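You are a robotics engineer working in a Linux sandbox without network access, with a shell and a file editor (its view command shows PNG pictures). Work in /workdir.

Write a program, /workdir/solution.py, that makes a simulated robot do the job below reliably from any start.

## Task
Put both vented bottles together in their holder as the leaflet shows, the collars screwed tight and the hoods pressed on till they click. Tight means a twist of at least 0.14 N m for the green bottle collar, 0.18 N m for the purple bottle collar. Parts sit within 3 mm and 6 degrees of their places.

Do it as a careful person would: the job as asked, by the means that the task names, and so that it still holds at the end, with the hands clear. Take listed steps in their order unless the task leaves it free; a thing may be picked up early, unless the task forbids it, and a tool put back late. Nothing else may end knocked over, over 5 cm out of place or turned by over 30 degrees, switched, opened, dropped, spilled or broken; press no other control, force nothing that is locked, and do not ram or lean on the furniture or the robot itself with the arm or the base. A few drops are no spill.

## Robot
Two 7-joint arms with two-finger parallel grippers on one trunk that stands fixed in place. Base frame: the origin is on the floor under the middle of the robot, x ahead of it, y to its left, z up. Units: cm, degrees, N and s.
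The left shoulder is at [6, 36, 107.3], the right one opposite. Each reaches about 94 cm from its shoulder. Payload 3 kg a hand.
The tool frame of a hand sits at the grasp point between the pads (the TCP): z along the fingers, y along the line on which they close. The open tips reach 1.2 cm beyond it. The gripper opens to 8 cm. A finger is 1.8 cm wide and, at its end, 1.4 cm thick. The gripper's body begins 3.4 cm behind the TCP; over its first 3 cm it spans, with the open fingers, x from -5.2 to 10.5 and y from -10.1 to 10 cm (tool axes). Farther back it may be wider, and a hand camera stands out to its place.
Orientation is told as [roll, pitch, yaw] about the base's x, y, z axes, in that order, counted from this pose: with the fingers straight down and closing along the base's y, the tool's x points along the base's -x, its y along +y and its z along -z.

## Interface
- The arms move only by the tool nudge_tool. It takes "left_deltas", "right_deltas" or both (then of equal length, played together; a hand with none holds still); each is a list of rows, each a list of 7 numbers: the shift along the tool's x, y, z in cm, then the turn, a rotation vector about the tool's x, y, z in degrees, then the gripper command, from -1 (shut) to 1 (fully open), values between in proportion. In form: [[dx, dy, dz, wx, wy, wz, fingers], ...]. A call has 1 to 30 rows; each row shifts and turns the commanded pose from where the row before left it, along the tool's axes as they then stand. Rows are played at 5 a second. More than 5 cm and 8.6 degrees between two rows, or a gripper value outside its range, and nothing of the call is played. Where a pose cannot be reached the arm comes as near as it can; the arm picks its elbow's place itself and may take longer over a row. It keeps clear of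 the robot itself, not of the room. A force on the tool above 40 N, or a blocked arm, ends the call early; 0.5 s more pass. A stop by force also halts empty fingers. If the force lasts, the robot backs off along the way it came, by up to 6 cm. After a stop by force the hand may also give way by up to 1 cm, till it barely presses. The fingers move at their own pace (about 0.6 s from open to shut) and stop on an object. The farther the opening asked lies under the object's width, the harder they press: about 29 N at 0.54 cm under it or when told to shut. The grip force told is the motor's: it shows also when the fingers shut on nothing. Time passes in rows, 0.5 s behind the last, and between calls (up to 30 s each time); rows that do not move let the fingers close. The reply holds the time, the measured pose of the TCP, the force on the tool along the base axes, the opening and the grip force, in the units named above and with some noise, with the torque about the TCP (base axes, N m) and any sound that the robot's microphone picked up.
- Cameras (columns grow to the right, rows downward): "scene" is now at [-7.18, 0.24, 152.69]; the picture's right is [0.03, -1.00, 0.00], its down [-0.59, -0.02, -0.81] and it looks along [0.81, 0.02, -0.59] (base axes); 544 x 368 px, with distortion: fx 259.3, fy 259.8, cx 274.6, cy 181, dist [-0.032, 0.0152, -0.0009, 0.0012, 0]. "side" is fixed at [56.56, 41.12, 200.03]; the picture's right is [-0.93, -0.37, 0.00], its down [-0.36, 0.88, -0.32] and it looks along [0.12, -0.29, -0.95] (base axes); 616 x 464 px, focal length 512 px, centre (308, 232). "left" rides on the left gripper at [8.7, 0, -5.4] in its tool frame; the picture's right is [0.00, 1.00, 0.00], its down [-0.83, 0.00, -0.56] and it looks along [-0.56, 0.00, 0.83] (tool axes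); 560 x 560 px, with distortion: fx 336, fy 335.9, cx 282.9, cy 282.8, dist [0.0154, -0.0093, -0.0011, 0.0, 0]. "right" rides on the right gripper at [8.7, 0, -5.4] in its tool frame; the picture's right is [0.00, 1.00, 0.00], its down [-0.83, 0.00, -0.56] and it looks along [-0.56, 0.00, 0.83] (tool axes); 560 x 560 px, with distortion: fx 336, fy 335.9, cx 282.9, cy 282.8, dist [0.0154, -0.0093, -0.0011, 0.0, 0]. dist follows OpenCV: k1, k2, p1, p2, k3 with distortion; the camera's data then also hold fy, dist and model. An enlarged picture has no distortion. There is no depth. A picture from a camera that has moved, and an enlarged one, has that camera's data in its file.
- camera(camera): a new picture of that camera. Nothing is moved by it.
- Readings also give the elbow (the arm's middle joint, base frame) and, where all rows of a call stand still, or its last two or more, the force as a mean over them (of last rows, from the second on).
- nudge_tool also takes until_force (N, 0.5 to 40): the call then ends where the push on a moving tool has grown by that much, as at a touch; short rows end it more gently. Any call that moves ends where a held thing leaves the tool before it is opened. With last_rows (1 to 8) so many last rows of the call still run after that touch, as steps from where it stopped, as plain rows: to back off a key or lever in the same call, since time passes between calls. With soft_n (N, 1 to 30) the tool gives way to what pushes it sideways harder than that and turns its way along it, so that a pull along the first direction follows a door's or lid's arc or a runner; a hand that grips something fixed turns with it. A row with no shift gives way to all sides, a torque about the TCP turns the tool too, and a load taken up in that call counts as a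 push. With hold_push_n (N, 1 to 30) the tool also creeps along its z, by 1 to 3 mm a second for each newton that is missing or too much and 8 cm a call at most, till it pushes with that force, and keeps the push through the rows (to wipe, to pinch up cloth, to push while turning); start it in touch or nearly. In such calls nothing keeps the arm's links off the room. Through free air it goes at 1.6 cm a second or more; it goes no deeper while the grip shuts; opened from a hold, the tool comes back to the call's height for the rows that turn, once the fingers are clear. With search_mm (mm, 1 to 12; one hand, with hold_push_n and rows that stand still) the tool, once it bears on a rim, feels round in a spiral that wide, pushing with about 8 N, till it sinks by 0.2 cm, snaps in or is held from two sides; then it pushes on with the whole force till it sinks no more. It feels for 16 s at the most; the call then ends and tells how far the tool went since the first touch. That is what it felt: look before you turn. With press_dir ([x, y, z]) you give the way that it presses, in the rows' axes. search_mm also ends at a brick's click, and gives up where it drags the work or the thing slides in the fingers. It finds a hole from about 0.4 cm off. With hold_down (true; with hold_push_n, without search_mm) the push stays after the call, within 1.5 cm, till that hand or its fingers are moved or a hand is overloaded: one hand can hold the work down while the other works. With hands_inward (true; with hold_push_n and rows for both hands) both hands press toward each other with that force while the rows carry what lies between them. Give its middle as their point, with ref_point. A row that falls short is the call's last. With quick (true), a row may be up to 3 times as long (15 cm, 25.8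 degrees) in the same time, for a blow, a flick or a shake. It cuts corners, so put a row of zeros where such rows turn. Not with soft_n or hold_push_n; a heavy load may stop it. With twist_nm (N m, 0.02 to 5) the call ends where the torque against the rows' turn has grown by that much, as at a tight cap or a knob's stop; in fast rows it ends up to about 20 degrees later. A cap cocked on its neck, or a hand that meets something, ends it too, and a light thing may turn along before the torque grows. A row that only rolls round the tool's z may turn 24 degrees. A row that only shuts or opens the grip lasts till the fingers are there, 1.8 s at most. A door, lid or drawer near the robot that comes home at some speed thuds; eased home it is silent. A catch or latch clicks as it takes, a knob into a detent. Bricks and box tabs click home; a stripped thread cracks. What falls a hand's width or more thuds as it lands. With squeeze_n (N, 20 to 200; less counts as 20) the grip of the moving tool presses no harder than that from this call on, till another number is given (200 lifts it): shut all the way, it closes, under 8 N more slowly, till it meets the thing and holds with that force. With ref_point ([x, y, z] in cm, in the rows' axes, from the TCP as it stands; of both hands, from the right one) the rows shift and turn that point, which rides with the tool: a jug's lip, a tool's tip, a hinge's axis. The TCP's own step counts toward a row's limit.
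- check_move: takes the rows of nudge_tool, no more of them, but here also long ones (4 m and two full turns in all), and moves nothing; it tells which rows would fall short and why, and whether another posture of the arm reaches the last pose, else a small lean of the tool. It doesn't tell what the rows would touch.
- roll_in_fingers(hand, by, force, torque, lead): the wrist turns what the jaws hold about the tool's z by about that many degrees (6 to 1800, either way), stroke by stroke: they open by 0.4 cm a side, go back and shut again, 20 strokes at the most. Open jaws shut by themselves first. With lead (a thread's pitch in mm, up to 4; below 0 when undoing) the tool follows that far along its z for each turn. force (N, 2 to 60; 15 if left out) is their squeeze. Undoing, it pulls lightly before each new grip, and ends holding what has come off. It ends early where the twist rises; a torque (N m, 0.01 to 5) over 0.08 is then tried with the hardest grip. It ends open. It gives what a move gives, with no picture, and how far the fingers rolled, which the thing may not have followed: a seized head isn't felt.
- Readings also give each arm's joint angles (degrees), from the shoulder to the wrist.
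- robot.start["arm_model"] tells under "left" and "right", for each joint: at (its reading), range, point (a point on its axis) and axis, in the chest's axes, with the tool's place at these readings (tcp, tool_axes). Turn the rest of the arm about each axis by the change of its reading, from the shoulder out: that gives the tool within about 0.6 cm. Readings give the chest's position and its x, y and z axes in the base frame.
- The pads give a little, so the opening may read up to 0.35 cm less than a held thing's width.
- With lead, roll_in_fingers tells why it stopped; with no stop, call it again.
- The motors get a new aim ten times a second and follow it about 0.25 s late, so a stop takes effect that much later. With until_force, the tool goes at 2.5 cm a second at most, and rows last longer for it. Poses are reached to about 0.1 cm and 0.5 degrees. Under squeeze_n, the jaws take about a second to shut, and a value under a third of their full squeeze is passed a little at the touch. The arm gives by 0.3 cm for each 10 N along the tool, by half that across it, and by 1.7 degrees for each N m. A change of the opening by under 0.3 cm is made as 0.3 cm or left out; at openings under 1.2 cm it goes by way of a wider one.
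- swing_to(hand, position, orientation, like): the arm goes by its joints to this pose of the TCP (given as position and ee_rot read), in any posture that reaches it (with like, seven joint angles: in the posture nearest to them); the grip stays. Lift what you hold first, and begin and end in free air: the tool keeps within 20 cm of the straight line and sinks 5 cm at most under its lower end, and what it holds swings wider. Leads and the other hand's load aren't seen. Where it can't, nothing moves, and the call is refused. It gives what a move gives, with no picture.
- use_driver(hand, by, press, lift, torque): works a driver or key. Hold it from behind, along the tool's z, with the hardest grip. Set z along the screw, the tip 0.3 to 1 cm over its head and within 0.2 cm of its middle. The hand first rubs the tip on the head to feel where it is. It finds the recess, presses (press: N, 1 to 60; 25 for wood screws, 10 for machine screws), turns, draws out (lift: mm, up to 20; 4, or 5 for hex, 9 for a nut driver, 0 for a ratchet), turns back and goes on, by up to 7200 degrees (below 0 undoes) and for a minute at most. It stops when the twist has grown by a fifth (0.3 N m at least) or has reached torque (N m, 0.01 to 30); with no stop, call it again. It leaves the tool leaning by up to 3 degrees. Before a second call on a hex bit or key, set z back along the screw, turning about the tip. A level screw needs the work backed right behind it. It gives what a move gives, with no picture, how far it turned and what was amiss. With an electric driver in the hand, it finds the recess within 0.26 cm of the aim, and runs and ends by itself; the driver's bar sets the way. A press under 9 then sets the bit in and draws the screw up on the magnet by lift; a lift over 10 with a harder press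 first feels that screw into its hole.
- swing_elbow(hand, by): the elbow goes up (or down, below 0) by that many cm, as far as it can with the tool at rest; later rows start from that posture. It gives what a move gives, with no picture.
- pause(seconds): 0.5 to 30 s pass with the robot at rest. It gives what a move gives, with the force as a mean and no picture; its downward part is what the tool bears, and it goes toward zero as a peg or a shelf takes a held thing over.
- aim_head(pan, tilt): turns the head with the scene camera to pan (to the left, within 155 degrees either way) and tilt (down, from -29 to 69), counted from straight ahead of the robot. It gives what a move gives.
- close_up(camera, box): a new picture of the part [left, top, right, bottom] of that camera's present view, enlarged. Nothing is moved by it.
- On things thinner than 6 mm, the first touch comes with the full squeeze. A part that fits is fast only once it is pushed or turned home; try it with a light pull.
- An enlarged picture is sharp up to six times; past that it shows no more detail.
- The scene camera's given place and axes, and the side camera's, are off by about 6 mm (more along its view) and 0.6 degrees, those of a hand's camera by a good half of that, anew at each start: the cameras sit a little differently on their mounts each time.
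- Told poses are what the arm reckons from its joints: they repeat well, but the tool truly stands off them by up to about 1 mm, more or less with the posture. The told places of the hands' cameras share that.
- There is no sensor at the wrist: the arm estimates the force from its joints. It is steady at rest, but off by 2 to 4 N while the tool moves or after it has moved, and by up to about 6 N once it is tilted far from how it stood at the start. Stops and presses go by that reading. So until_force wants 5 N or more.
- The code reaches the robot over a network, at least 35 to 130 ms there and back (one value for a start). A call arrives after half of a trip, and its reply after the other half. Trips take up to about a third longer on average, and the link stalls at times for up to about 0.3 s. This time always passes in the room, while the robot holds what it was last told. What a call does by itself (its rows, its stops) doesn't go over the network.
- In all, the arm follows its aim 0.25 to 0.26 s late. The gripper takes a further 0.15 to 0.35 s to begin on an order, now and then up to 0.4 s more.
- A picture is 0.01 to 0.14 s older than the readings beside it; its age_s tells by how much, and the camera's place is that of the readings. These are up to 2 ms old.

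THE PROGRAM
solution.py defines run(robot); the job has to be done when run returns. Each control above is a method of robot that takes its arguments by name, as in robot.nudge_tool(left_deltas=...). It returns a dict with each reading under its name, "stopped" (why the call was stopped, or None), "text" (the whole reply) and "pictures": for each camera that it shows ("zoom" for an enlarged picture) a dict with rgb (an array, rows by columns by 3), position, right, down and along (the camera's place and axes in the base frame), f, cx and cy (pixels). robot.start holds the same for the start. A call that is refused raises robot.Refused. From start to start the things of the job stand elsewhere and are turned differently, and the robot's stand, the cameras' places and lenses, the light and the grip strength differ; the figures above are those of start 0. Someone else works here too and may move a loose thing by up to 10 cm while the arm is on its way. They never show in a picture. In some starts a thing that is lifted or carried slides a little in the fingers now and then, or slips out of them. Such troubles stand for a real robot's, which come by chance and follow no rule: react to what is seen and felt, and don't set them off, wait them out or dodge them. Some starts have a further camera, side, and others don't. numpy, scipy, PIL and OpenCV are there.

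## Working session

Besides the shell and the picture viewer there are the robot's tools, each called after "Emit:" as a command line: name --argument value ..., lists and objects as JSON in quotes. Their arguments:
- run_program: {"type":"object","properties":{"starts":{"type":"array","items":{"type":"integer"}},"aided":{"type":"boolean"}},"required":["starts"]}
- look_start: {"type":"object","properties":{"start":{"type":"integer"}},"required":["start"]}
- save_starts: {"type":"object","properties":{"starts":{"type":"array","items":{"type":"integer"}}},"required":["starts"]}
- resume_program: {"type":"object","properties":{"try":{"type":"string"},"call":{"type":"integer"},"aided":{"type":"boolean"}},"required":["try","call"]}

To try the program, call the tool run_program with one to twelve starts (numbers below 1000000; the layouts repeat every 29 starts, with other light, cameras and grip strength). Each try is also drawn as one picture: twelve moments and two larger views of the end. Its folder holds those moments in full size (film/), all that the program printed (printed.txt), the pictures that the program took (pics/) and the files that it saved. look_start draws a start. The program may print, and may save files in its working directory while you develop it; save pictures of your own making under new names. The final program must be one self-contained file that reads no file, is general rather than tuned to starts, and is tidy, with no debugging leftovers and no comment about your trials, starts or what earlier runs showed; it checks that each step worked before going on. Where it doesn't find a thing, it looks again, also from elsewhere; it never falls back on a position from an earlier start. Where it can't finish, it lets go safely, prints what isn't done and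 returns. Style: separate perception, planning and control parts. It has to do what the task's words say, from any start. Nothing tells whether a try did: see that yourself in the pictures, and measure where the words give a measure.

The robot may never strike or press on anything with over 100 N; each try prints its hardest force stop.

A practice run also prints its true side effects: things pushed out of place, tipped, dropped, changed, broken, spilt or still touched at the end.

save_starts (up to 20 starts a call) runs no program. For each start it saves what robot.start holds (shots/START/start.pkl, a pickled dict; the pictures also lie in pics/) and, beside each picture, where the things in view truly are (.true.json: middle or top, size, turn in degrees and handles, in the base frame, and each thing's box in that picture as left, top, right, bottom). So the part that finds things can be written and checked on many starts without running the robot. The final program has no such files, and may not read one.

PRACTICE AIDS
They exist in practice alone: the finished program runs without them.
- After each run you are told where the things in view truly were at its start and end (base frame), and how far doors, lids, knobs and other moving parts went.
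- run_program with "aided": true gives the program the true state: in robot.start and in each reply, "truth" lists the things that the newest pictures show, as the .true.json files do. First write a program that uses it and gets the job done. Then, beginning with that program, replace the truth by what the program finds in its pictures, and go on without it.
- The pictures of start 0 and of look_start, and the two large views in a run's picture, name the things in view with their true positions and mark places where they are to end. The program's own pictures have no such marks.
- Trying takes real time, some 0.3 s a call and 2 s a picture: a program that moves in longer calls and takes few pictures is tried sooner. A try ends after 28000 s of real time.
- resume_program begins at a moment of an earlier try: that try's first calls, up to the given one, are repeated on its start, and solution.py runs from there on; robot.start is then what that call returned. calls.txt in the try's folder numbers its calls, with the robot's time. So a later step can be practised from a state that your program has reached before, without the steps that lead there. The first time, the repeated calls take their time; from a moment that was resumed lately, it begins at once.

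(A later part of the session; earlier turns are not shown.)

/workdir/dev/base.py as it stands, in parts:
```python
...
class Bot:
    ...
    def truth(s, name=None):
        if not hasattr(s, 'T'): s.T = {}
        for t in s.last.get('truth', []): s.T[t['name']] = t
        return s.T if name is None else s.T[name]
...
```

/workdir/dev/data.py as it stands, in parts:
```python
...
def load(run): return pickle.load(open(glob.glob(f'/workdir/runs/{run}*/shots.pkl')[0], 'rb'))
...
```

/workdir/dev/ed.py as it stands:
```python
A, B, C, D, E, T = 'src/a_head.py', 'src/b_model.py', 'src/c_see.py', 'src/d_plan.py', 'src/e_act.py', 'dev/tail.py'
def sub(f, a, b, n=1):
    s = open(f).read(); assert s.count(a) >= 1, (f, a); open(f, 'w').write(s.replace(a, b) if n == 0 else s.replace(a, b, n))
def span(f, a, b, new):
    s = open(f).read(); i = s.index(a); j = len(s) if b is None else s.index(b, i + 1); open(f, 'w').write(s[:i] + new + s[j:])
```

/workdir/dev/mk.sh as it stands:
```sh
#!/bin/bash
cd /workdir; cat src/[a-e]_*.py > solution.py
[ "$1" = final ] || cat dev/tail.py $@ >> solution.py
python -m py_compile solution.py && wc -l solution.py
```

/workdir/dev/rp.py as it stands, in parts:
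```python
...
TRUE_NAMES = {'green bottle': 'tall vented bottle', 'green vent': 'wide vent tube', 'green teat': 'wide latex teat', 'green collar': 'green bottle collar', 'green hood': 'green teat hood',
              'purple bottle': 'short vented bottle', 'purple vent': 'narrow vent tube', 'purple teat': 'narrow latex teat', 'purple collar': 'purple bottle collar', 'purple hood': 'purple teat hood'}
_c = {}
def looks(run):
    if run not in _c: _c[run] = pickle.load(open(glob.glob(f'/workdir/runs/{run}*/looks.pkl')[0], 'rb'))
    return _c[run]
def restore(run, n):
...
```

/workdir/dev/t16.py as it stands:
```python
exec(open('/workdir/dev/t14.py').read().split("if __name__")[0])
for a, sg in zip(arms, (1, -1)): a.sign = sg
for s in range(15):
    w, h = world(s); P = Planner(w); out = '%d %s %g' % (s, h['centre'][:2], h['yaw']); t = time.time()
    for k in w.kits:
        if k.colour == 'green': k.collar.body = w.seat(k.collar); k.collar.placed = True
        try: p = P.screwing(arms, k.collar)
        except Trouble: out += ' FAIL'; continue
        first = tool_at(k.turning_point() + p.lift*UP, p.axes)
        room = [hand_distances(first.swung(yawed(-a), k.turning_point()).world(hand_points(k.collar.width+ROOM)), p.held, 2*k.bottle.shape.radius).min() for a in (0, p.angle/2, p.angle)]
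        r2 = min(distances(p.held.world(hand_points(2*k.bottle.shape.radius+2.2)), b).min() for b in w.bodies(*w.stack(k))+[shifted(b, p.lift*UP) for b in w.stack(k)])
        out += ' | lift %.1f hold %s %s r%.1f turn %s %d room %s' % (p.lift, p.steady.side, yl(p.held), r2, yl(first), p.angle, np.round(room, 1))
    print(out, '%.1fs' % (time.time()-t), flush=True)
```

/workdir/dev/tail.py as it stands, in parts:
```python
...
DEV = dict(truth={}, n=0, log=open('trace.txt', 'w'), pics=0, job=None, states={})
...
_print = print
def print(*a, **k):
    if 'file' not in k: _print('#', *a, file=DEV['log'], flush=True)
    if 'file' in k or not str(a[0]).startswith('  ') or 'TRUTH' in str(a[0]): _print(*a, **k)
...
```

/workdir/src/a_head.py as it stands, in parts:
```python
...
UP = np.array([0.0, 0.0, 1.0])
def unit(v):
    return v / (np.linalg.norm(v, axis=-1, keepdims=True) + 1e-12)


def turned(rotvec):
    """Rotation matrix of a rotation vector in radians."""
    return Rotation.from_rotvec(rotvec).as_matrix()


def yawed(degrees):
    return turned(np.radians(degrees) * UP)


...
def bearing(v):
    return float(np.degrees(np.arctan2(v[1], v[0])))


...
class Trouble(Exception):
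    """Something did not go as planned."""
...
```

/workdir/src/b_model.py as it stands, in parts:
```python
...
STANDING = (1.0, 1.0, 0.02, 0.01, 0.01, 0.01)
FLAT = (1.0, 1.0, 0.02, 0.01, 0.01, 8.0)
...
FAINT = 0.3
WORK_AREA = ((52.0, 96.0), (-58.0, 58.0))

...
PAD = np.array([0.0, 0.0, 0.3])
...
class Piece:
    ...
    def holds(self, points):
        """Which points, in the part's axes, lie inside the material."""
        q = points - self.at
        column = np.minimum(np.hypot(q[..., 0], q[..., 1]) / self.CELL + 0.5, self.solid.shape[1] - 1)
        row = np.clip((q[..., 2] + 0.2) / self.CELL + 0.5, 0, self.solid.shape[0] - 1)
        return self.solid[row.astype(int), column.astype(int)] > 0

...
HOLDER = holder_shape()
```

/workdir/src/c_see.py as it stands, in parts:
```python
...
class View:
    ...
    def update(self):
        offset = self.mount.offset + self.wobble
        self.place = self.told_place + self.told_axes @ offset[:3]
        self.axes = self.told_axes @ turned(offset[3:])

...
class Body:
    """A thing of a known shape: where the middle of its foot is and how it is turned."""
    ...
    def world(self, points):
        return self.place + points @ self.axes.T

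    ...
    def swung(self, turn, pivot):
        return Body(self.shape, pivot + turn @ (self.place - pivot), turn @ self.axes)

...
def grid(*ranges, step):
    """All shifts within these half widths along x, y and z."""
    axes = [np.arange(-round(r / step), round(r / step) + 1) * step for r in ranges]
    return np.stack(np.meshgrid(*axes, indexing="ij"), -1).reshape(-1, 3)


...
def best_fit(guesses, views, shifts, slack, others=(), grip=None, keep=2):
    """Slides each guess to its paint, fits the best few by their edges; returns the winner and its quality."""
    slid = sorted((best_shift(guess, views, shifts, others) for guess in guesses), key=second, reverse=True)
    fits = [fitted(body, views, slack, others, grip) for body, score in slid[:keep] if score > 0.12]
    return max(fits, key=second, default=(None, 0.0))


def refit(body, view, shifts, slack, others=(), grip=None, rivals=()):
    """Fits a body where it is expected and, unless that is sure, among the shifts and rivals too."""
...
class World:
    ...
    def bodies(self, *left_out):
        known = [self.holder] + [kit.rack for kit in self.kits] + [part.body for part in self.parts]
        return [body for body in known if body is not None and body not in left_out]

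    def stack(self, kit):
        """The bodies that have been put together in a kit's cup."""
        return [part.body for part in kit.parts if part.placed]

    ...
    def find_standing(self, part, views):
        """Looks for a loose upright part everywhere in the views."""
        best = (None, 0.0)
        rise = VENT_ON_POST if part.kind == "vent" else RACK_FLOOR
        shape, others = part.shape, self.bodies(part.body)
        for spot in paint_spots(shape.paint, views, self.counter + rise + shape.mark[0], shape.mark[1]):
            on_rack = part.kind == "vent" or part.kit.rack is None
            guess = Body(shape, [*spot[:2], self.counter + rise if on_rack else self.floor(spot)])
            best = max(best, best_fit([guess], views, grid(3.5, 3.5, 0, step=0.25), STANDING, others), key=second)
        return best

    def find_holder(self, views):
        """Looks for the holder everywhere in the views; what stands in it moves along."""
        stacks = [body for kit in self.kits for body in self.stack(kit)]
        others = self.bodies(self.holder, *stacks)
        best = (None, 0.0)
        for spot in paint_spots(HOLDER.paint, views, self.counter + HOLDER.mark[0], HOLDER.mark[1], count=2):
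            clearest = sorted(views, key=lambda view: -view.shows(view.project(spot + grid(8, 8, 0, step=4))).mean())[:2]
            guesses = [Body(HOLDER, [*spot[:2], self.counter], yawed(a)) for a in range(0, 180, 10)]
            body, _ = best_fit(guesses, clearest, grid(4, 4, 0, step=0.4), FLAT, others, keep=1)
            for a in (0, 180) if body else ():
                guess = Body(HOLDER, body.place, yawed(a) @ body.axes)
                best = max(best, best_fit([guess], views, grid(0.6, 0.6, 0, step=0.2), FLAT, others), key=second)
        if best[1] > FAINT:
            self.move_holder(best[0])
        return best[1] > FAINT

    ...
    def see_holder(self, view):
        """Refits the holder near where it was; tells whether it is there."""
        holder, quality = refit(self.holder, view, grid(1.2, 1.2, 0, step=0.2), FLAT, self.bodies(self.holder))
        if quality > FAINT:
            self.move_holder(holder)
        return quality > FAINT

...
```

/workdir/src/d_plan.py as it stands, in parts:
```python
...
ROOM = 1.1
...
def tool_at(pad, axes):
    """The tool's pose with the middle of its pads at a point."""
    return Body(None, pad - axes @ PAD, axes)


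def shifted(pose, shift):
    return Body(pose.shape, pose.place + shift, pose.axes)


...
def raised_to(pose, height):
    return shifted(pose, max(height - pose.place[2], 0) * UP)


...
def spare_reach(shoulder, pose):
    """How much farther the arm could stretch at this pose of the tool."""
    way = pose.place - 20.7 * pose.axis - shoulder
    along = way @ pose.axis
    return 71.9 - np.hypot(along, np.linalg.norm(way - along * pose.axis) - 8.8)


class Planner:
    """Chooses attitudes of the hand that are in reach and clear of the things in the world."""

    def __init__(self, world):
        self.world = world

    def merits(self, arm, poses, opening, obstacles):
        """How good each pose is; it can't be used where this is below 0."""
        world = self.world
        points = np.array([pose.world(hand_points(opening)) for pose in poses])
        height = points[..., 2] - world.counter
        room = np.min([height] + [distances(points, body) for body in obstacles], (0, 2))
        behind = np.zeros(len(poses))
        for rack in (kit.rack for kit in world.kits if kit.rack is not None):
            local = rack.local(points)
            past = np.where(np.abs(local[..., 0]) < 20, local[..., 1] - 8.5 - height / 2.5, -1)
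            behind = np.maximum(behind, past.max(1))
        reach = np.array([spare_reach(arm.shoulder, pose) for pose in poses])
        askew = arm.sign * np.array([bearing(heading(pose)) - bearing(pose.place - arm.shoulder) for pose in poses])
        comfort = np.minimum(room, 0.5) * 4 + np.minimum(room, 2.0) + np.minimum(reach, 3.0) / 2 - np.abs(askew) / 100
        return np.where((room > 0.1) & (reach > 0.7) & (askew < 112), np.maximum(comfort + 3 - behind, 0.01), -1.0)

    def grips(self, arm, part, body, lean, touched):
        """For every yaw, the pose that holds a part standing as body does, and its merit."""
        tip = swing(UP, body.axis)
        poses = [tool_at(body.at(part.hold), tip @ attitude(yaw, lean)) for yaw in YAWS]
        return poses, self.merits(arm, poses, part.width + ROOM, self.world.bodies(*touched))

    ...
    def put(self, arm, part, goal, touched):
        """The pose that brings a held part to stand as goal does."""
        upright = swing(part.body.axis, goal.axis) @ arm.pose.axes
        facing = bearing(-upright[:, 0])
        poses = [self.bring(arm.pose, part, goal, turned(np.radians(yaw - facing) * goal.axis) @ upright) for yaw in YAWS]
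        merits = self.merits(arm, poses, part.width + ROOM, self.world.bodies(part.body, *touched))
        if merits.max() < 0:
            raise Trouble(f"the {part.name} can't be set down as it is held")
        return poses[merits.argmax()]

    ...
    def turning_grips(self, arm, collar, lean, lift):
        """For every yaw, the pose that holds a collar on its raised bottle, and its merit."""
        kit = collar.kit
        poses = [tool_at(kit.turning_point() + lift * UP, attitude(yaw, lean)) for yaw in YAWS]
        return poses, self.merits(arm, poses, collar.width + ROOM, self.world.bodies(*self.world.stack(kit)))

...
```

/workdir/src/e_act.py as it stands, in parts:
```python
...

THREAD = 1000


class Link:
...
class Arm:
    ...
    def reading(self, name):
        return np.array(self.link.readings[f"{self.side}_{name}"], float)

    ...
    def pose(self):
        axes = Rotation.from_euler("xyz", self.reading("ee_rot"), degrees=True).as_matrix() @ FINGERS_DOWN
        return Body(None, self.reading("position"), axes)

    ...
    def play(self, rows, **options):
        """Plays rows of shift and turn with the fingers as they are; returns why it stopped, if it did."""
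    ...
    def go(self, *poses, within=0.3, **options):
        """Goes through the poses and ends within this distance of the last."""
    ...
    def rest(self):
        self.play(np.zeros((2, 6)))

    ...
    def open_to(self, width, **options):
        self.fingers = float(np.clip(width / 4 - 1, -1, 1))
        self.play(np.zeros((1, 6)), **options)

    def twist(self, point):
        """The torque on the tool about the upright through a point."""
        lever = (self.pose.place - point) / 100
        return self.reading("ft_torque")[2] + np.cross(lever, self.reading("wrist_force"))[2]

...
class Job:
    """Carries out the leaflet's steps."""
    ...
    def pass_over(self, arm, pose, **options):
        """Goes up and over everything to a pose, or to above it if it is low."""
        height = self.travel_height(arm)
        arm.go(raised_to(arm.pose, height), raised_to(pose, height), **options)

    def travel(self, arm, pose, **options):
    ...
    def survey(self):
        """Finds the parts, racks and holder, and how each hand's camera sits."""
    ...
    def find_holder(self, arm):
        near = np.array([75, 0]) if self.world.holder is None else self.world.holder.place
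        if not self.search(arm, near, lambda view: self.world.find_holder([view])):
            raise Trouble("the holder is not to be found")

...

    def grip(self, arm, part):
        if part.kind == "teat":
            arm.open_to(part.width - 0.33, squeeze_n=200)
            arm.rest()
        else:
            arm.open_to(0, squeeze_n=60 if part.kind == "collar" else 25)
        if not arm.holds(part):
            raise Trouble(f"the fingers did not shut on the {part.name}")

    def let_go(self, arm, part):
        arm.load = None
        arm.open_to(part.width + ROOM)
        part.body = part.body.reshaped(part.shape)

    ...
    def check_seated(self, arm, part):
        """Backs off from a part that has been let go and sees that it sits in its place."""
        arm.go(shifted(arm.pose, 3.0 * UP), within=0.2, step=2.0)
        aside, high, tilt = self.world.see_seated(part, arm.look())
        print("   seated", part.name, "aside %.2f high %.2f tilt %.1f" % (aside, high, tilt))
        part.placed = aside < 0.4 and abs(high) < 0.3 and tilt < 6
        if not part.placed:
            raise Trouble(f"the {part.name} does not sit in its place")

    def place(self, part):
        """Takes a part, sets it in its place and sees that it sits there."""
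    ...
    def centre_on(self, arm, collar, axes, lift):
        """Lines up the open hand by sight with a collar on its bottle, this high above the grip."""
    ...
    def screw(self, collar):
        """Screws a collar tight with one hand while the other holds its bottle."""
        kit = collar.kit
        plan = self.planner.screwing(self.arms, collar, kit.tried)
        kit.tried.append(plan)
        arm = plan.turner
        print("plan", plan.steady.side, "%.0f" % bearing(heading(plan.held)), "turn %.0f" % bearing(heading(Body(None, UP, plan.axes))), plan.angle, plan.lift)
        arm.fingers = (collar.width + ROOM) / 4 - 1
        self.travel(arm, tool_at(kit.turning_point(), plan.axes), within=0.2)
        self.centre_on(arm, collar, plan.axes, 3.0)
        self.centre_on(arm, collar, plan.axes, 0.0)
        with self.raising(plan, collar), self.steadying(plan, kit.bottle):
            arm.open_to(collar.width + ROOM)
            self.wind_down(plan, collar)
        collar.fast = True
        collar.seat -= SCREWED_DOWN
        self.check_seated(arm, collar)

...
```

```bash
cd /workdir; cp -r src dev/src_043; python - <<'EOF'
exec(open('dev/ed.py').read())
sub(B, "WORK_AREA = ((52.0, 96.0), (-58.0, 58.0))", "WORK_AREA = ((52.0, 90.0), (-58.0, 58.0))")
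# holder: finer search in yaw
span(C, "            for a in (0, 180) if body else ():", "        if best[1] > FAINT:\n            self.move_holder", '''            for end in (0, 180) if body else ():
                guesses = [Body(HOLDER, body.place, yawed(end + a) @ body.axes) for a in range(-8, 9, 2)]
                best = max(best, best_fit(guesses, clearest, grid(1.0, 1.0, 0, step=0.2), FLAT, others), key=second)
''')
sub(C, '''        holder, quality = refit(self.holder, view, grid(1.2, 1.2, 0, step=0.2), FLAT, self.bodies(self.holder))
''', '''        rivals = [self.holder.swung(yawed(a), self.holder.place) for a in (-6, -4, -2, 2, 4, 6)]
        holder, quality = refit(self.holder, view, grid(1.2, 1.2, 0, step=0.2), FLAT, self.bodies(self.holder), rivals=rivals)
''')
sub(C, '''            best = max(best, best_fit([guess], views, grid(3.5, 3.5, 0, step=0.25), STANDING, others), key=second)
        return best
''', '''            body, quality = best_fit([guess], views, grid(3.5, 3.5, 0, step=0.25), STANDING, others)
            if quality > best[1] and body.place[0] < WORK_AREA[0][1]:
                best = (body, quality)
        return best
''')
EOF
cat > dev/t19.py <<'EOF'
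exec(open('/workdir/dev/rp.py').read())
import time
for s in (0,1,2,3,4,6,7,8,9,10,11,13):
    run = f'042_start{s}/'
    _c[run] = pickle.load(open(f'/workdir/runs/{run}looks.pkl','rb'))
    ns = sorted(_c[run]); out = '%d' % s
    for group, last in ((ns[:5], ns[5]), (ns[5:10], ns[10])):
        w, v, P = restore(run, last); vs = [restore(run, n)[1] for n in group]
        off = _c[run][last]['state']['arms'][group is not ns[:5] and _c[run][group[0]]['side'] == 'right'][0]
        for x in vs: x.mount.offset = off; x.update()
        w.holder = None; t0 = time.time(); ok = w.find_holder(vs); t = v.truth['twin bottle holder']
        out += ' | %s %s %.1f %.1fs' % (ok, (w.holder.place - t['centre'])[:2], bearing(w.holder.axes[:,0]) - t['yaw'], time.time()-t0)
    w, v, P = restore(run, ns[13]); t0 = time.time(); ok = w.see_holder(v)
    out += ' | see %s %s %.1f %.1fs' % (ok, (w.holder.place - t['centre'])[:2], bearing(w.holder.axes[:,0]) - t['yaw'], time.time()-t0)
    print(out, flush=True); del _c[run]
EOF
python dev/t19.py
```

```text
0 | True [-0.04  0.13] 0.5 2.5s | True [ 0.15 -0.05] 0.1 2.7s | see True [0.15 0.09] 0.2 0.6s
1 | True [0.12 0.21] 0.5 2.2s | True [ 0.02 -0.14] -0.1 2.9s | see True [-0.03 -0.  ] 0.0 0.1s
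2 | True [-0.09  0.01] 0.4 2.7s | True [ 0.25 -0.19] -0.1 2.4s | see True [ 0.16 -0.05] 0.1 0.1s
3 | True [-0.01  0.12] 0.3 2.8s | True [ 0.1  -0.09] -0.1 2.3s | see True [-0.09  0.15] -0.2 0.5s
4 | True [-0.03  0.08] 0.1 1.8s | True [ 0.04 -0.04] 0.1 2.2s | see True [-0.   -0.02] 0.0 0.1s
6 | True [-0.01 -0.01] 0.1 1.7s | True [-0.03 -0.03] 0.3 2.0s | see True [ 0.07 -0.02] 0.1 0.1s
7 | True [-0.02  0.06] 0.3 1.8s | True [ 0.01 -0.07] -0.0 2.1s | see True [ 0.04 -0.03] -0.1 0.1s
8 | True [0.15 0.09] -0.1 2.3s | True [0.15 0.09] -1.0 2.2s | see True [-0.06  0.29] -1.1 0.4s
9 | True [0.14 0.1 ] 0.2 1.8s | True [ 0.  -0.1] -0.2 2.1s | see True [0.06 0.05] -0.3 0.1s
10 | True [0.05 0.07] -0.2 2.1s | True [0.11 0.04] -0.5 1.8s | see True [0.05 0.04] -0.4 0.1s
11 | True [ 0.11 -0.  ] 0.5 2.2s | True [0.   0.05] -0.1 2.0s | see True [-0.11  0.19] 0.1 0.4s
13 | True [-0.01  0.1 ] -0.2 2.1s | True [0.12 0.  ] -0.5 1.6s | see True [-0.06  0.09] -0.6 0.1s
```

```bash
cd /workdir; sed -i 's/P.screwing(arms, k.collar)/P.screwing(arms, k.collar, [])/' dev/t16.py; python dev/t16.py
```

```text
0 [75.0, 1.8] -65 | lift 2.2 hold L 25/74 r1.0 turn 60/5 15 room [1.  1.3 1.5] | lift 0.0 hold R 25/74 r1.0 turn 60/0 75 room [1.4 3.  1.1] 2.4s
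1 [76.9, 2.7] -85 | lift 2.2 hold L 20/74 r1.1 turn 50/5 25 room [1.2 1.5 1.5] | lift 0.0 hold R 5/74 r1.0 turn 40/5 75 room [1.3 2.3 1. ] 2.3s
2 [73.3, 3.1] -98 | lift 0.0 hold L 25/69 r1.1 turn 50/0 25 room [0.7 0.6 0.6] | lift 0.0 hold R -10/74 r1.0 turn 25/0 75 room [1.4 3.  1.1] 1.8s
3 [78.8, 1.5] -74 | lift 2.2 hold L 20/74 r1.1 turn 45/10 15 room [0.7 0.6 0.5] | lift 0.0 hold R 0/74 r1.0 turn 30/10 65 room [1.5 1.3 1.2] 2.2s
4 [78.1, 4.7] -87 | lift 2.2 hold L 25/74 r1.1 turn 60/10 35 room [0.9 0.6 0.6] | lift 0.0 hold R 0/74 r1.0 turn 30/10 65 room [1.5 1.3 1.2] 2.3s
5 [74.4, 2.9] -92 | lift 0.0 hold L 25/69 r1.1 turn 50/0 20 room [0.7 0.6 0.6] | lift 0.0 hold R -5/74 r1.0 turn 30/0 75 room [1.4 3.  1.1] 1.9s
6 [78.6, 2.3] -91 | lift 2.2 hold L 25/74 r1.1 turn 60/10 40 room [0.9 0.6 0.5] | lift 0.0 hold R -15/74 r1.0 turn 15/10 65 room [1.5 1.3 1.2] 2.4s
7 [76.6, 4.2] -103 | lift 0.0 hold L 25/69 r1.1 turn 50/0 30 room [0.7 0.6 0.6] | lift 0.0 hold R -15/74 r1.0 turn 15/10 65 room [1.5 1.3 1.2] 1.9s
8 [70.1, 4.4] -84 | lift 0.0 hold R 40/69 r1.1 turn 65/0 25 room [0.7 0.6 0.6] | lift 0.0 hold R 5/74 r1.0 turn 40/0 75 room [1.4 3.  1.1] 2.2s
9 [78.6, 2.8] -99 | lift 2.2 hold L 15/74 r1.1 turn 45/5 30 room [1.2 1.5 1.5] | lift 0.0 hold R -15/74 r1.0 turn 10/10 60 room [1.4 1.3 1.2] 2.7s
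10 [71.3, -1.0] -92 | lift 0.0 hold L 20/69 r1.1 turn 45/0 15 room [0.7 0.6 0.6] | lift 0.0 hold R -5/74 r1.0 turn 30/0 75 room [1.4 3.  1.1] 2.3s
11 [72.0, 3.4] -95 | lift 0.0 hold R 45/69 r0.9 turn 70/0 45 room [0.7 0.6 0.6] | lift 0.0 hold R -5/74 r1.0 turn 30/0 75 room [1.4 3.  1.1] 2.2s
12 [76.1, 2.2] -87 | lift 0.0 hold L 25/69 r1.1 turn 50/0 15 room [0.7 0.6 0.6] | lift 0.0 hold R 0/74 r1.0 turn 35/5 70 room [1.3 2.3 1.3] 2.0s
13 [70.3, 5.2] -86 | lift 0.0 hold R 55/69 r1.1 turn 80/0 45 room [0.7 0.6 0.6] | lift 0.0 hold R 5/74 r1.0 turn 40/0 75 room [1.4 3.  1.1] 2.3s
14 [69.2, 4.4] -101 | lift 0.0 hold R 40/69 r1.1 turn 65/0 45 room [0.7 0.6 0.6] | lift 0.0 hold R -10/74 r1.0 turn 25/0 75 room [1.4 3.  1.1] 2.4s
```

```bash
cd /workdir; cat > dev/x15.py <<'EOF'

def _run(robot):
    Z = [0]*6
    def step(w, n=1, **o):
        r = robot.nudge_tool(right_deltas=[Z + [w/4-1]]*n, **o)
        return '%.1f:%.2f/%.1f%s' % (r['time_s']-t0, r['right_grip_width'], r['right_gripper_force'], '!' if r['stopped'] else '')
    for rep in range(2):
      for sq, ws in ((200, (1.97,)), (200, (2.05,)), (200, (2.35, 2.0)), (200, (2.3, 1.95)), (20, (1.97,)), (20, (2.35, 2.0)), (200, (1.85,))):
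        t0 = robot.pause(seconds=0.5)['time_s']; out = []
        for w in ws: out.append(step(w, squeeze_n=sq))
        for k in range(6): out.append(step(w, 2))
        _print(sq, ws, *out)
        step(3.4); step(3.4)
EOF
dev/mk.sh dev/x15.py
```

```text
1727 solution.py
```

Emit:
resume_program --try "042_start10" --call 109 --aided true

```text
start 10: the program ran to its end; ended at 323 s after 146 calls; force stops 0; side effects: none; picture: runs/044_start10/film.png
truly, at the start (base frame, cm): twin bottle holder middle [71.3, -1.0, 92.8], turned -92.0 degrees; tall vented bottle middle [75.6, 27.7, 98.1], turned -89.0 degrees; wide vent tube middle [75.9, 35.7, 98.1], turned -179.0 degrees; wide latex teat middle [68.3, 19.5, 93.4], turned -179.0 degrees; short vented bottle middle [79.5, -27.6, 96.6], turned -97.0 degrees; narrow vent tube middle [79.0, -35.6, 96.6], turned 173.0 degrees; narrow latex teat middle [73.1, -18.7, 93.4], turned 173.0 degrees; green bottle collar middle [75.9, 19.2, 92.5], turned -179.0 degrees; green teat hood middle [67.6, 27.5, 93.6], turned -179.0 degrees; purple bottle collar middle [80.6, -19.1, 92.5], turned 173.0 degrees; purple teat hood middle [71.6, -26.5, 93.6], turned 173.0 degrees; tall bottle rack middle [71.7, 27.1, 96.2], turned -89.0 degrees; bottle leaflet middle [91.5, 38.5, 104.3], turned -90.0 degrees; short bottle rack middle [75.6, -26.5, 94.7], turned -97.0 degrees
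truly, at the end (base frame, cm): twin bottle holder middle [71.3, -1.0, 92.8], turned -93.0 degrees; tall vented bottle middle [71.4, 4.1, 98.5], turned -124.0 degrees; wide vent tube middle [71.5, 4.1, 101.0], turned 156.0 degrees; wide latex teat middle [68.3, 19.5, 93.4], turned -179.0 degrees; short vented bottle middle [70.9, -6.2, 97.0], turned -77.0 degrees; narrow vent tube middle [71.0, -6.2, 99.5], turned -163.0 degrees; narrow latex teat middle [73.2, -18.7, 93.4], turned 165.0 degrees; green bottle collar middle [75.9, 19.2, 92.5], turned -179.0 degrees; green teat hood middle [67.6, 27.5, 93.6], turned -179.0 degrees; purple bottle collar middle [80.7, -19.1, 92.5], turned 173.0 degrees; purple teat hood middle [71.6, -26.5, 93.6], turned 173.0 degrees; short bottle rack middle [75.7, -26.5, 94.7], turned -97.0 degrees; coffee bean dish middle [94.0, -18.0, 93.3], turned -90.0 degrees; dark coffee pod middle [91.0, -34.0, 92.3], turned -90.0 degrees; mild coffee pod middle [91.0, -39.5, 92.3], turned -90.0 degrees; puree pot middle [93.0, 5.0, 93.5], turned -90.0 degrees
200 (1.97,) 1.1:1.92/28.0 1.5:1.64/19.7! 3.1:2.01/3.5 3.7:1.64/20.1! 5.4:1.80/25.0 7.3:1.98/4.0 7.7:1.64/19.7!
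200 (2.05,) 0.9:2.11/2.3 1.9:2.08/2.2 2.8:2.08/2.2 4.0:2.08/1.9 5.0:2.08/1.6 5.9:2.08/1.7 6.9:2.08/2.5
200 (2.35, 2.0) 1.4:2.39/0.1 2.7:1.64/19.7! 4.4:1.80/24.4 5.9:2.08/2.4 6.9:2.08/2.7 7.8:2.08/2.5 8.8:2.08/2.2 9.7:2.08/2.2
200 (2.3, 1.95) 1.1:2.26/0.0 2.4:1.83/24.8 2.8:1.58/21.2! 4.3:1.89/27.5 5.8:1.61/20.4 7.6:1.71/3.6 9.1:1.71/24.0 11.2:1.86/2.8
20 (1.97,) 1.8:1.61/20.1! 3.4:1.98/3.6 3.9:1.61/19.8! 4.8:2.05/3.2 5.8:2.01/2.7 6.7:2.05/2.9 7.7:2.05/2.8
20 (2.35, 2.0) 1.1:2.33/0.1 2.6:2.01/3.0! 3.6:2.01/2.9 4.5:2.01/3.3 5.5:2.01/3.8 6.4:2.01/3.3 7.4:2.01/3.8 8.3:2.01/3.1
200 (1.85,) 1.4:1.61/20.8! 2.4:1.58/20.2 3.3:1.58/20.8 4.3:1.58/20.6 5.3:1.58/20.6 6.3:1.58/20.8 7.2:1.58/20.3
200 (1.97,) 1.0:1.86/26.6 1.3:1.61/21.0! 3.0:1.64/20.3 4.7:2.01/2.5 5.7:2.01/2.5 6.6:2.01/2.6 7.6:2.01/2.5
200 (2.05,) 1.2:2.08/1.7 2.1:2.08/2.1 3.1:2.11/2.6 4.0:2.08/2.6 5.0:2.08/2.0 5.9:2.11/2.6 6.9:2.08/2.0
200 (2.35, 2.0) 1.0:2.39/0.1 2.5:1.98/2.9! 3.5:1.98/3.4 4.4:1.98/3.4 5.4:1.98/3.5 6.4:1.98/4.1 7.3:1.98/3.7 8.3:1.98/3.2
200 (2.3, 1.95) 1.0:2.29/0.1 2.4:1.61/21.1! 4.1:1.92/29.7 5.5:2.01/2.4 7.0:2.01/3.5 7.9:2.01/3.3 8.9:2.01/3.4 9.9:2.01/3.1
20 (1.97,) 1.6:1.64/19.4! 3.3:1.71/22.1 5.1:1.64/21.3 6.9:1.67/21.0 9.0:1.67/19.8 10.7:1.98/3.9 12.2:2.08/3.2
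20 (2.35, 2.0) 1.4:2.36/0.0 2.6:2.05/2.8 3.6:2.05/2.6 4.5:2.05/2.9 5.5:2.05/2.5 6.5:2.05/3.0 7.4:2.05/2.6 8.4:2.05/2.8
200 (1.85,) 1.5:1.77/29.1! 3.3:1.92/4.9 4.3:1.92/5.4 5.2:1.92/5.1 6.2:1.92/4.9 7.1:1.92/4.9 8.1:1.92/4.9
calls 146 pics 0 real 211 cpu 1
```

```bash
cd /workdir; python - <<'EOF'
exec(open('dev/ed.py').read())
span(E, "    def grip(self, arm, part):", "    def let_go", '''    def grip(self, arm, part):
        if part.kind == "teat":
            arm.pinch(TEAT_SQUASH * part.width)
        else:
            arm.open_to(0, squeeze_n=60 if part.kind == "collar" else 25)
        if not arm.holds(part):
            raise Trouble(f"the fingers did not shut on the {part.name}")

''')
sub(E, "    def twist(self, point):", '''    def pinch(self, width):
        """Shuts the fingers on a soft thing to this width and waits till they hold it steadily."""
        self.open_to(width, squeeze_n=200)
        calm = 0
        for _ in range(12):
            self.rest()
            calm = calm + 1 if abs(self.opening - width) < 0.15 and self.reading("gripper_force") < 8 else 0
            if calm == 2:
                return
        raise Trouble(f"the {self.side} fingers do not come to rest")

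    def twist(self, point):''')
sub(E, "THREAD = 1000\n", "THREAD = 1000\nTEAT_SQUASH = 0.895\n")
sub(E, '''        arm.go(raised_to(arm.pose, height), raised_to(pose, height), **options)
''', '''        arm.go(*(in_reach(arm.shoulder, raised_to(end, height)) for end in (arm.pose, pose)), **options)
''')
sub(D, "class Planner:", '''def in_reach(shoulder, pose):
    """The pose, with the fingers leaning away from the shoulder as far as the reach asks."""
    pivot = unit(np.cross(pose.place - shoulder, UP))
    for lean in range(0, 31, 2):
        leaning = pose.swung(turned(np.radians(lean) * pivot), pose.place)
        if spare_reach(shoulder, leaning) > 0.7:
            break
    return leaning


class Planner:''')
sub(D, "def merits(self, arm, poses, opening, obstacles):\n        \"\"\"How good each pose is; it can't be used where this is below 0.\"\"\"", "def merits(self, arm, poses, opening, obstacles, rise=0.0):\n        \"\"\"How good each pose is, if the hand has to rise this far from it; it can't be used where this is below 0.\"\"\"")
sub(D, "reach = np.array([spare_reach(arm.shoulder, pose) for pose in poses])", "reach = np.array([spare_reach(arm.shoulder, shifted(pose, rise * UP)) for pose in poses])")
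sub(D, "self.merits(arm, poses, part.width + ROOM, self.world.bodies(*touched))", "self.merits(arm, poses, part.width + ROOM, self.world.bodies(*touched), part.clear + 1.0)")
sub(D, "merits = self.merits(arm, poses, part.width + ROOM, self.world.bodies(part.body, *touched))", "merits = self.merits(arm, poses, part.width + ROOM, self.world.bodies(part.body, *touched), part.clear)")
sub(D, "return poses, self.merits(arm, poses, collar.width + ROOM, self.world.bodies(*self.world.stack(kit)))", "return poses, self.merits(arm, poses, collar.width + ROOM, self.world.bodies(*self.world.stack(kit)), 2.2 - lift)")
sub(E, "self.centre_on(arm, collar, plan.axes, 3.0)", "self.centre_on(arm, collar, plan.axes, 2.2)")
sub(E, "part.placed = aside < 0.4 and abs(high) < 0.3 and tilt < 6", "part.placed = aside < 0.45 and abs(high) < (0.3 if part.fast else 0.6) and tilt < 6")
EOF
cat > dev/x16.py <<'EOF'

_stroke, _wind = Job.stroke, Job.wind_down
def stroke(self, plan, kit, angle):
    r = _stroke(self, plan, kit, angle); T = DEV['truth']; c, b = T[TRUE_NAMES[kit.collar.name]], T[TRUE_NAMES[kit.bottle.name]]
    DEV['zs'].append('%d:%.1f' % (DEV['rel'](), c['foot_top_z'][0] - b['foot_top_z'][1])); return r
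def wind_down(self, plan, collar):
    kit = collar.kit; R, L = plan.turner, plan.steady; DEV['zs'] = []; acc = [0, None]
    def rel():
        T = DEV['truth']; a = (T[TRUE_NAMES[collar.name]]['yaw'] - T[TRUE_NAMES[kit.bottle.name]]['yaw'])
        if acc[1] is not None: acc[0] += (acc[1] - a + 180) % 360 - 180
        acc[1] = a; return acc[0]
    DEV['rel'] = rel; rel(); pad = R.pose.world(PAD); _wind(self, plan, collar)
    _print('LOCK', kit.colour, rel(), *DEV['zs'])
    def turn(a):
        R.play([[0, 0, 0, *(-UP @ R.pose.axes * a)]] + [np.zeros(6)]*2, ref_point=PAD.tolist())
        return '%d %.2f' % (rel(), (R.reading('ft_torque')[2] - L.reading('ft_torque')[2])/2)
    for name, dz in (('push', -0.25), ('pull', 0.25), ('undo', 0)):
        R.open_to(collar.width + ROOM); R.go(tool_at(pad, yawed(-10 - 30*(name == 'undo')) @ plan.axes), within=0.15); R.open_to(0, squeeze_n=40)
        R.play([[*(dz * UP @ R.pose.axes), 0, 0, 0]] + [np.zeros(6)]*2); o = []
        for _ in range(14):
            o.append(turn(3 if dz else -3))
            if abs(float(o[-1].split()[1])) > (0.35 if dz else 0.6): break
        _print('  ', name, 'F%.0f' % (R.reading('wrist_force')[2] - L.reading('wrist_force')[2]), ' | '.join(o))
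Job.stroke, Job.wind_down = stroke, wind_down
def _run(robot):
    job = Job(robot); job.survey(); k = job.world.kits[1]
    x = DEV['truth']['twin bottle holder']['centre'][0]
    variant = {75.0: 0, 76.9: 0, 73.3: 0, 78.8: 1, 78.1: 1, 74.4: 1, 78.6: 2, 76.6: 2, 70.1: 2}.get(x, 2)
    _print('variant', variant)
    for p in [k.bottle] + [k.vent, k.teat][:variant] + [k.collar]:
        try: job.place(p)
        except Trouble as t: _print(t); p.placed = True
    job.screw(k.collar)
EOF
dev/mk.sh dev/x16.py; python dev/t16.py | cut -c1-90
```

```text
1768 solution.py
0 [75.0, 1.8] -65 | lift 2.2 hold L 25/74 r1.0 turn 60/5 15 room [1.  1.3 1.5] | lift 0.0 
1 [76.9, 2.7] -85 | lift 2.2 hold L 20/74 r1.1 turn 50/5 25 room [1.2 1.5 1.5] | lift 0.0 
2 [73.3, 3.1] -98 | lift 0.0 hold L 25/69 r1.1 turn 50/0 25 room [0.7 0.6 0.6] | lift 0.0 
3 [78.8, 1.5] -74 | lift 2.2 hold L 20/74 r1.1 turn 45/10 15 room [0.7 0.6 0.5] | lift 0.0
4 [78.1, 4.7] -87 | lift 2.2 hold L 25/74 r1.1 turn 60/10 35 room [0.9 0.6 0.6] | lift 0.0
5 [74.4, 2.9] -92 | lift 0.0 hold L 25/69 r1.1 turn 50/0 20 room [0.7 0.6 0.6] | lift 0.0 
6 [78.6, 2.3] -91 | lift 2.2 hold L 25/74 r1.1 turn 60/10 40 room [0.9 0.6 0.5] | lift 0.0
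7 [76.6, 4.2] -103 | lift 2.2 hold L 20/74 r1.1 turn 50/5 40 room [1.2 1.5 1.5] | lift 0.0
8 [70.1, 4.4] -84 | lift 0.0 hold R 40/69 r1.1 turn 65/0 25 room [0.7 0.6 0.6] | lift 0.0 
9 [78.6, 2.8] -99 | lift 2.2 hold L 15/74 r1.1 turn 45/5 30 room [1.2 1.5 1.5] | lift 0.0 
10 [71.3, -1.0] -92 | lift 0.0 hold L 20/69 r1.1 turn 45/0 15 room [0.7 0.6 0.6] | lift 0.
11 [72.0, 3.4] -95 | lift 0.0 hold R 45/69 r0.9 turn 70/0 45 room [0.7 0.6 0.6] | lift 0.0
12 [76.1, 2.2] -87 | lift 2.2 hold L 25/74 r1.1 turn 55/5 30 room [1.2 1.5 1.5] | lift 0.0
13 [70.3, 5.2] -86 | lift 0.0 hold R 55/69 r1.1 turn 80/0 45 room [0.7 0.6 0.6] | lift 0.0
14 [69.2, 4.4] -101 | lift 0.0 hold R 40/69 r1.1 turn 65/0 45 room [0.7 0.6 0.6] | lift 0.
```

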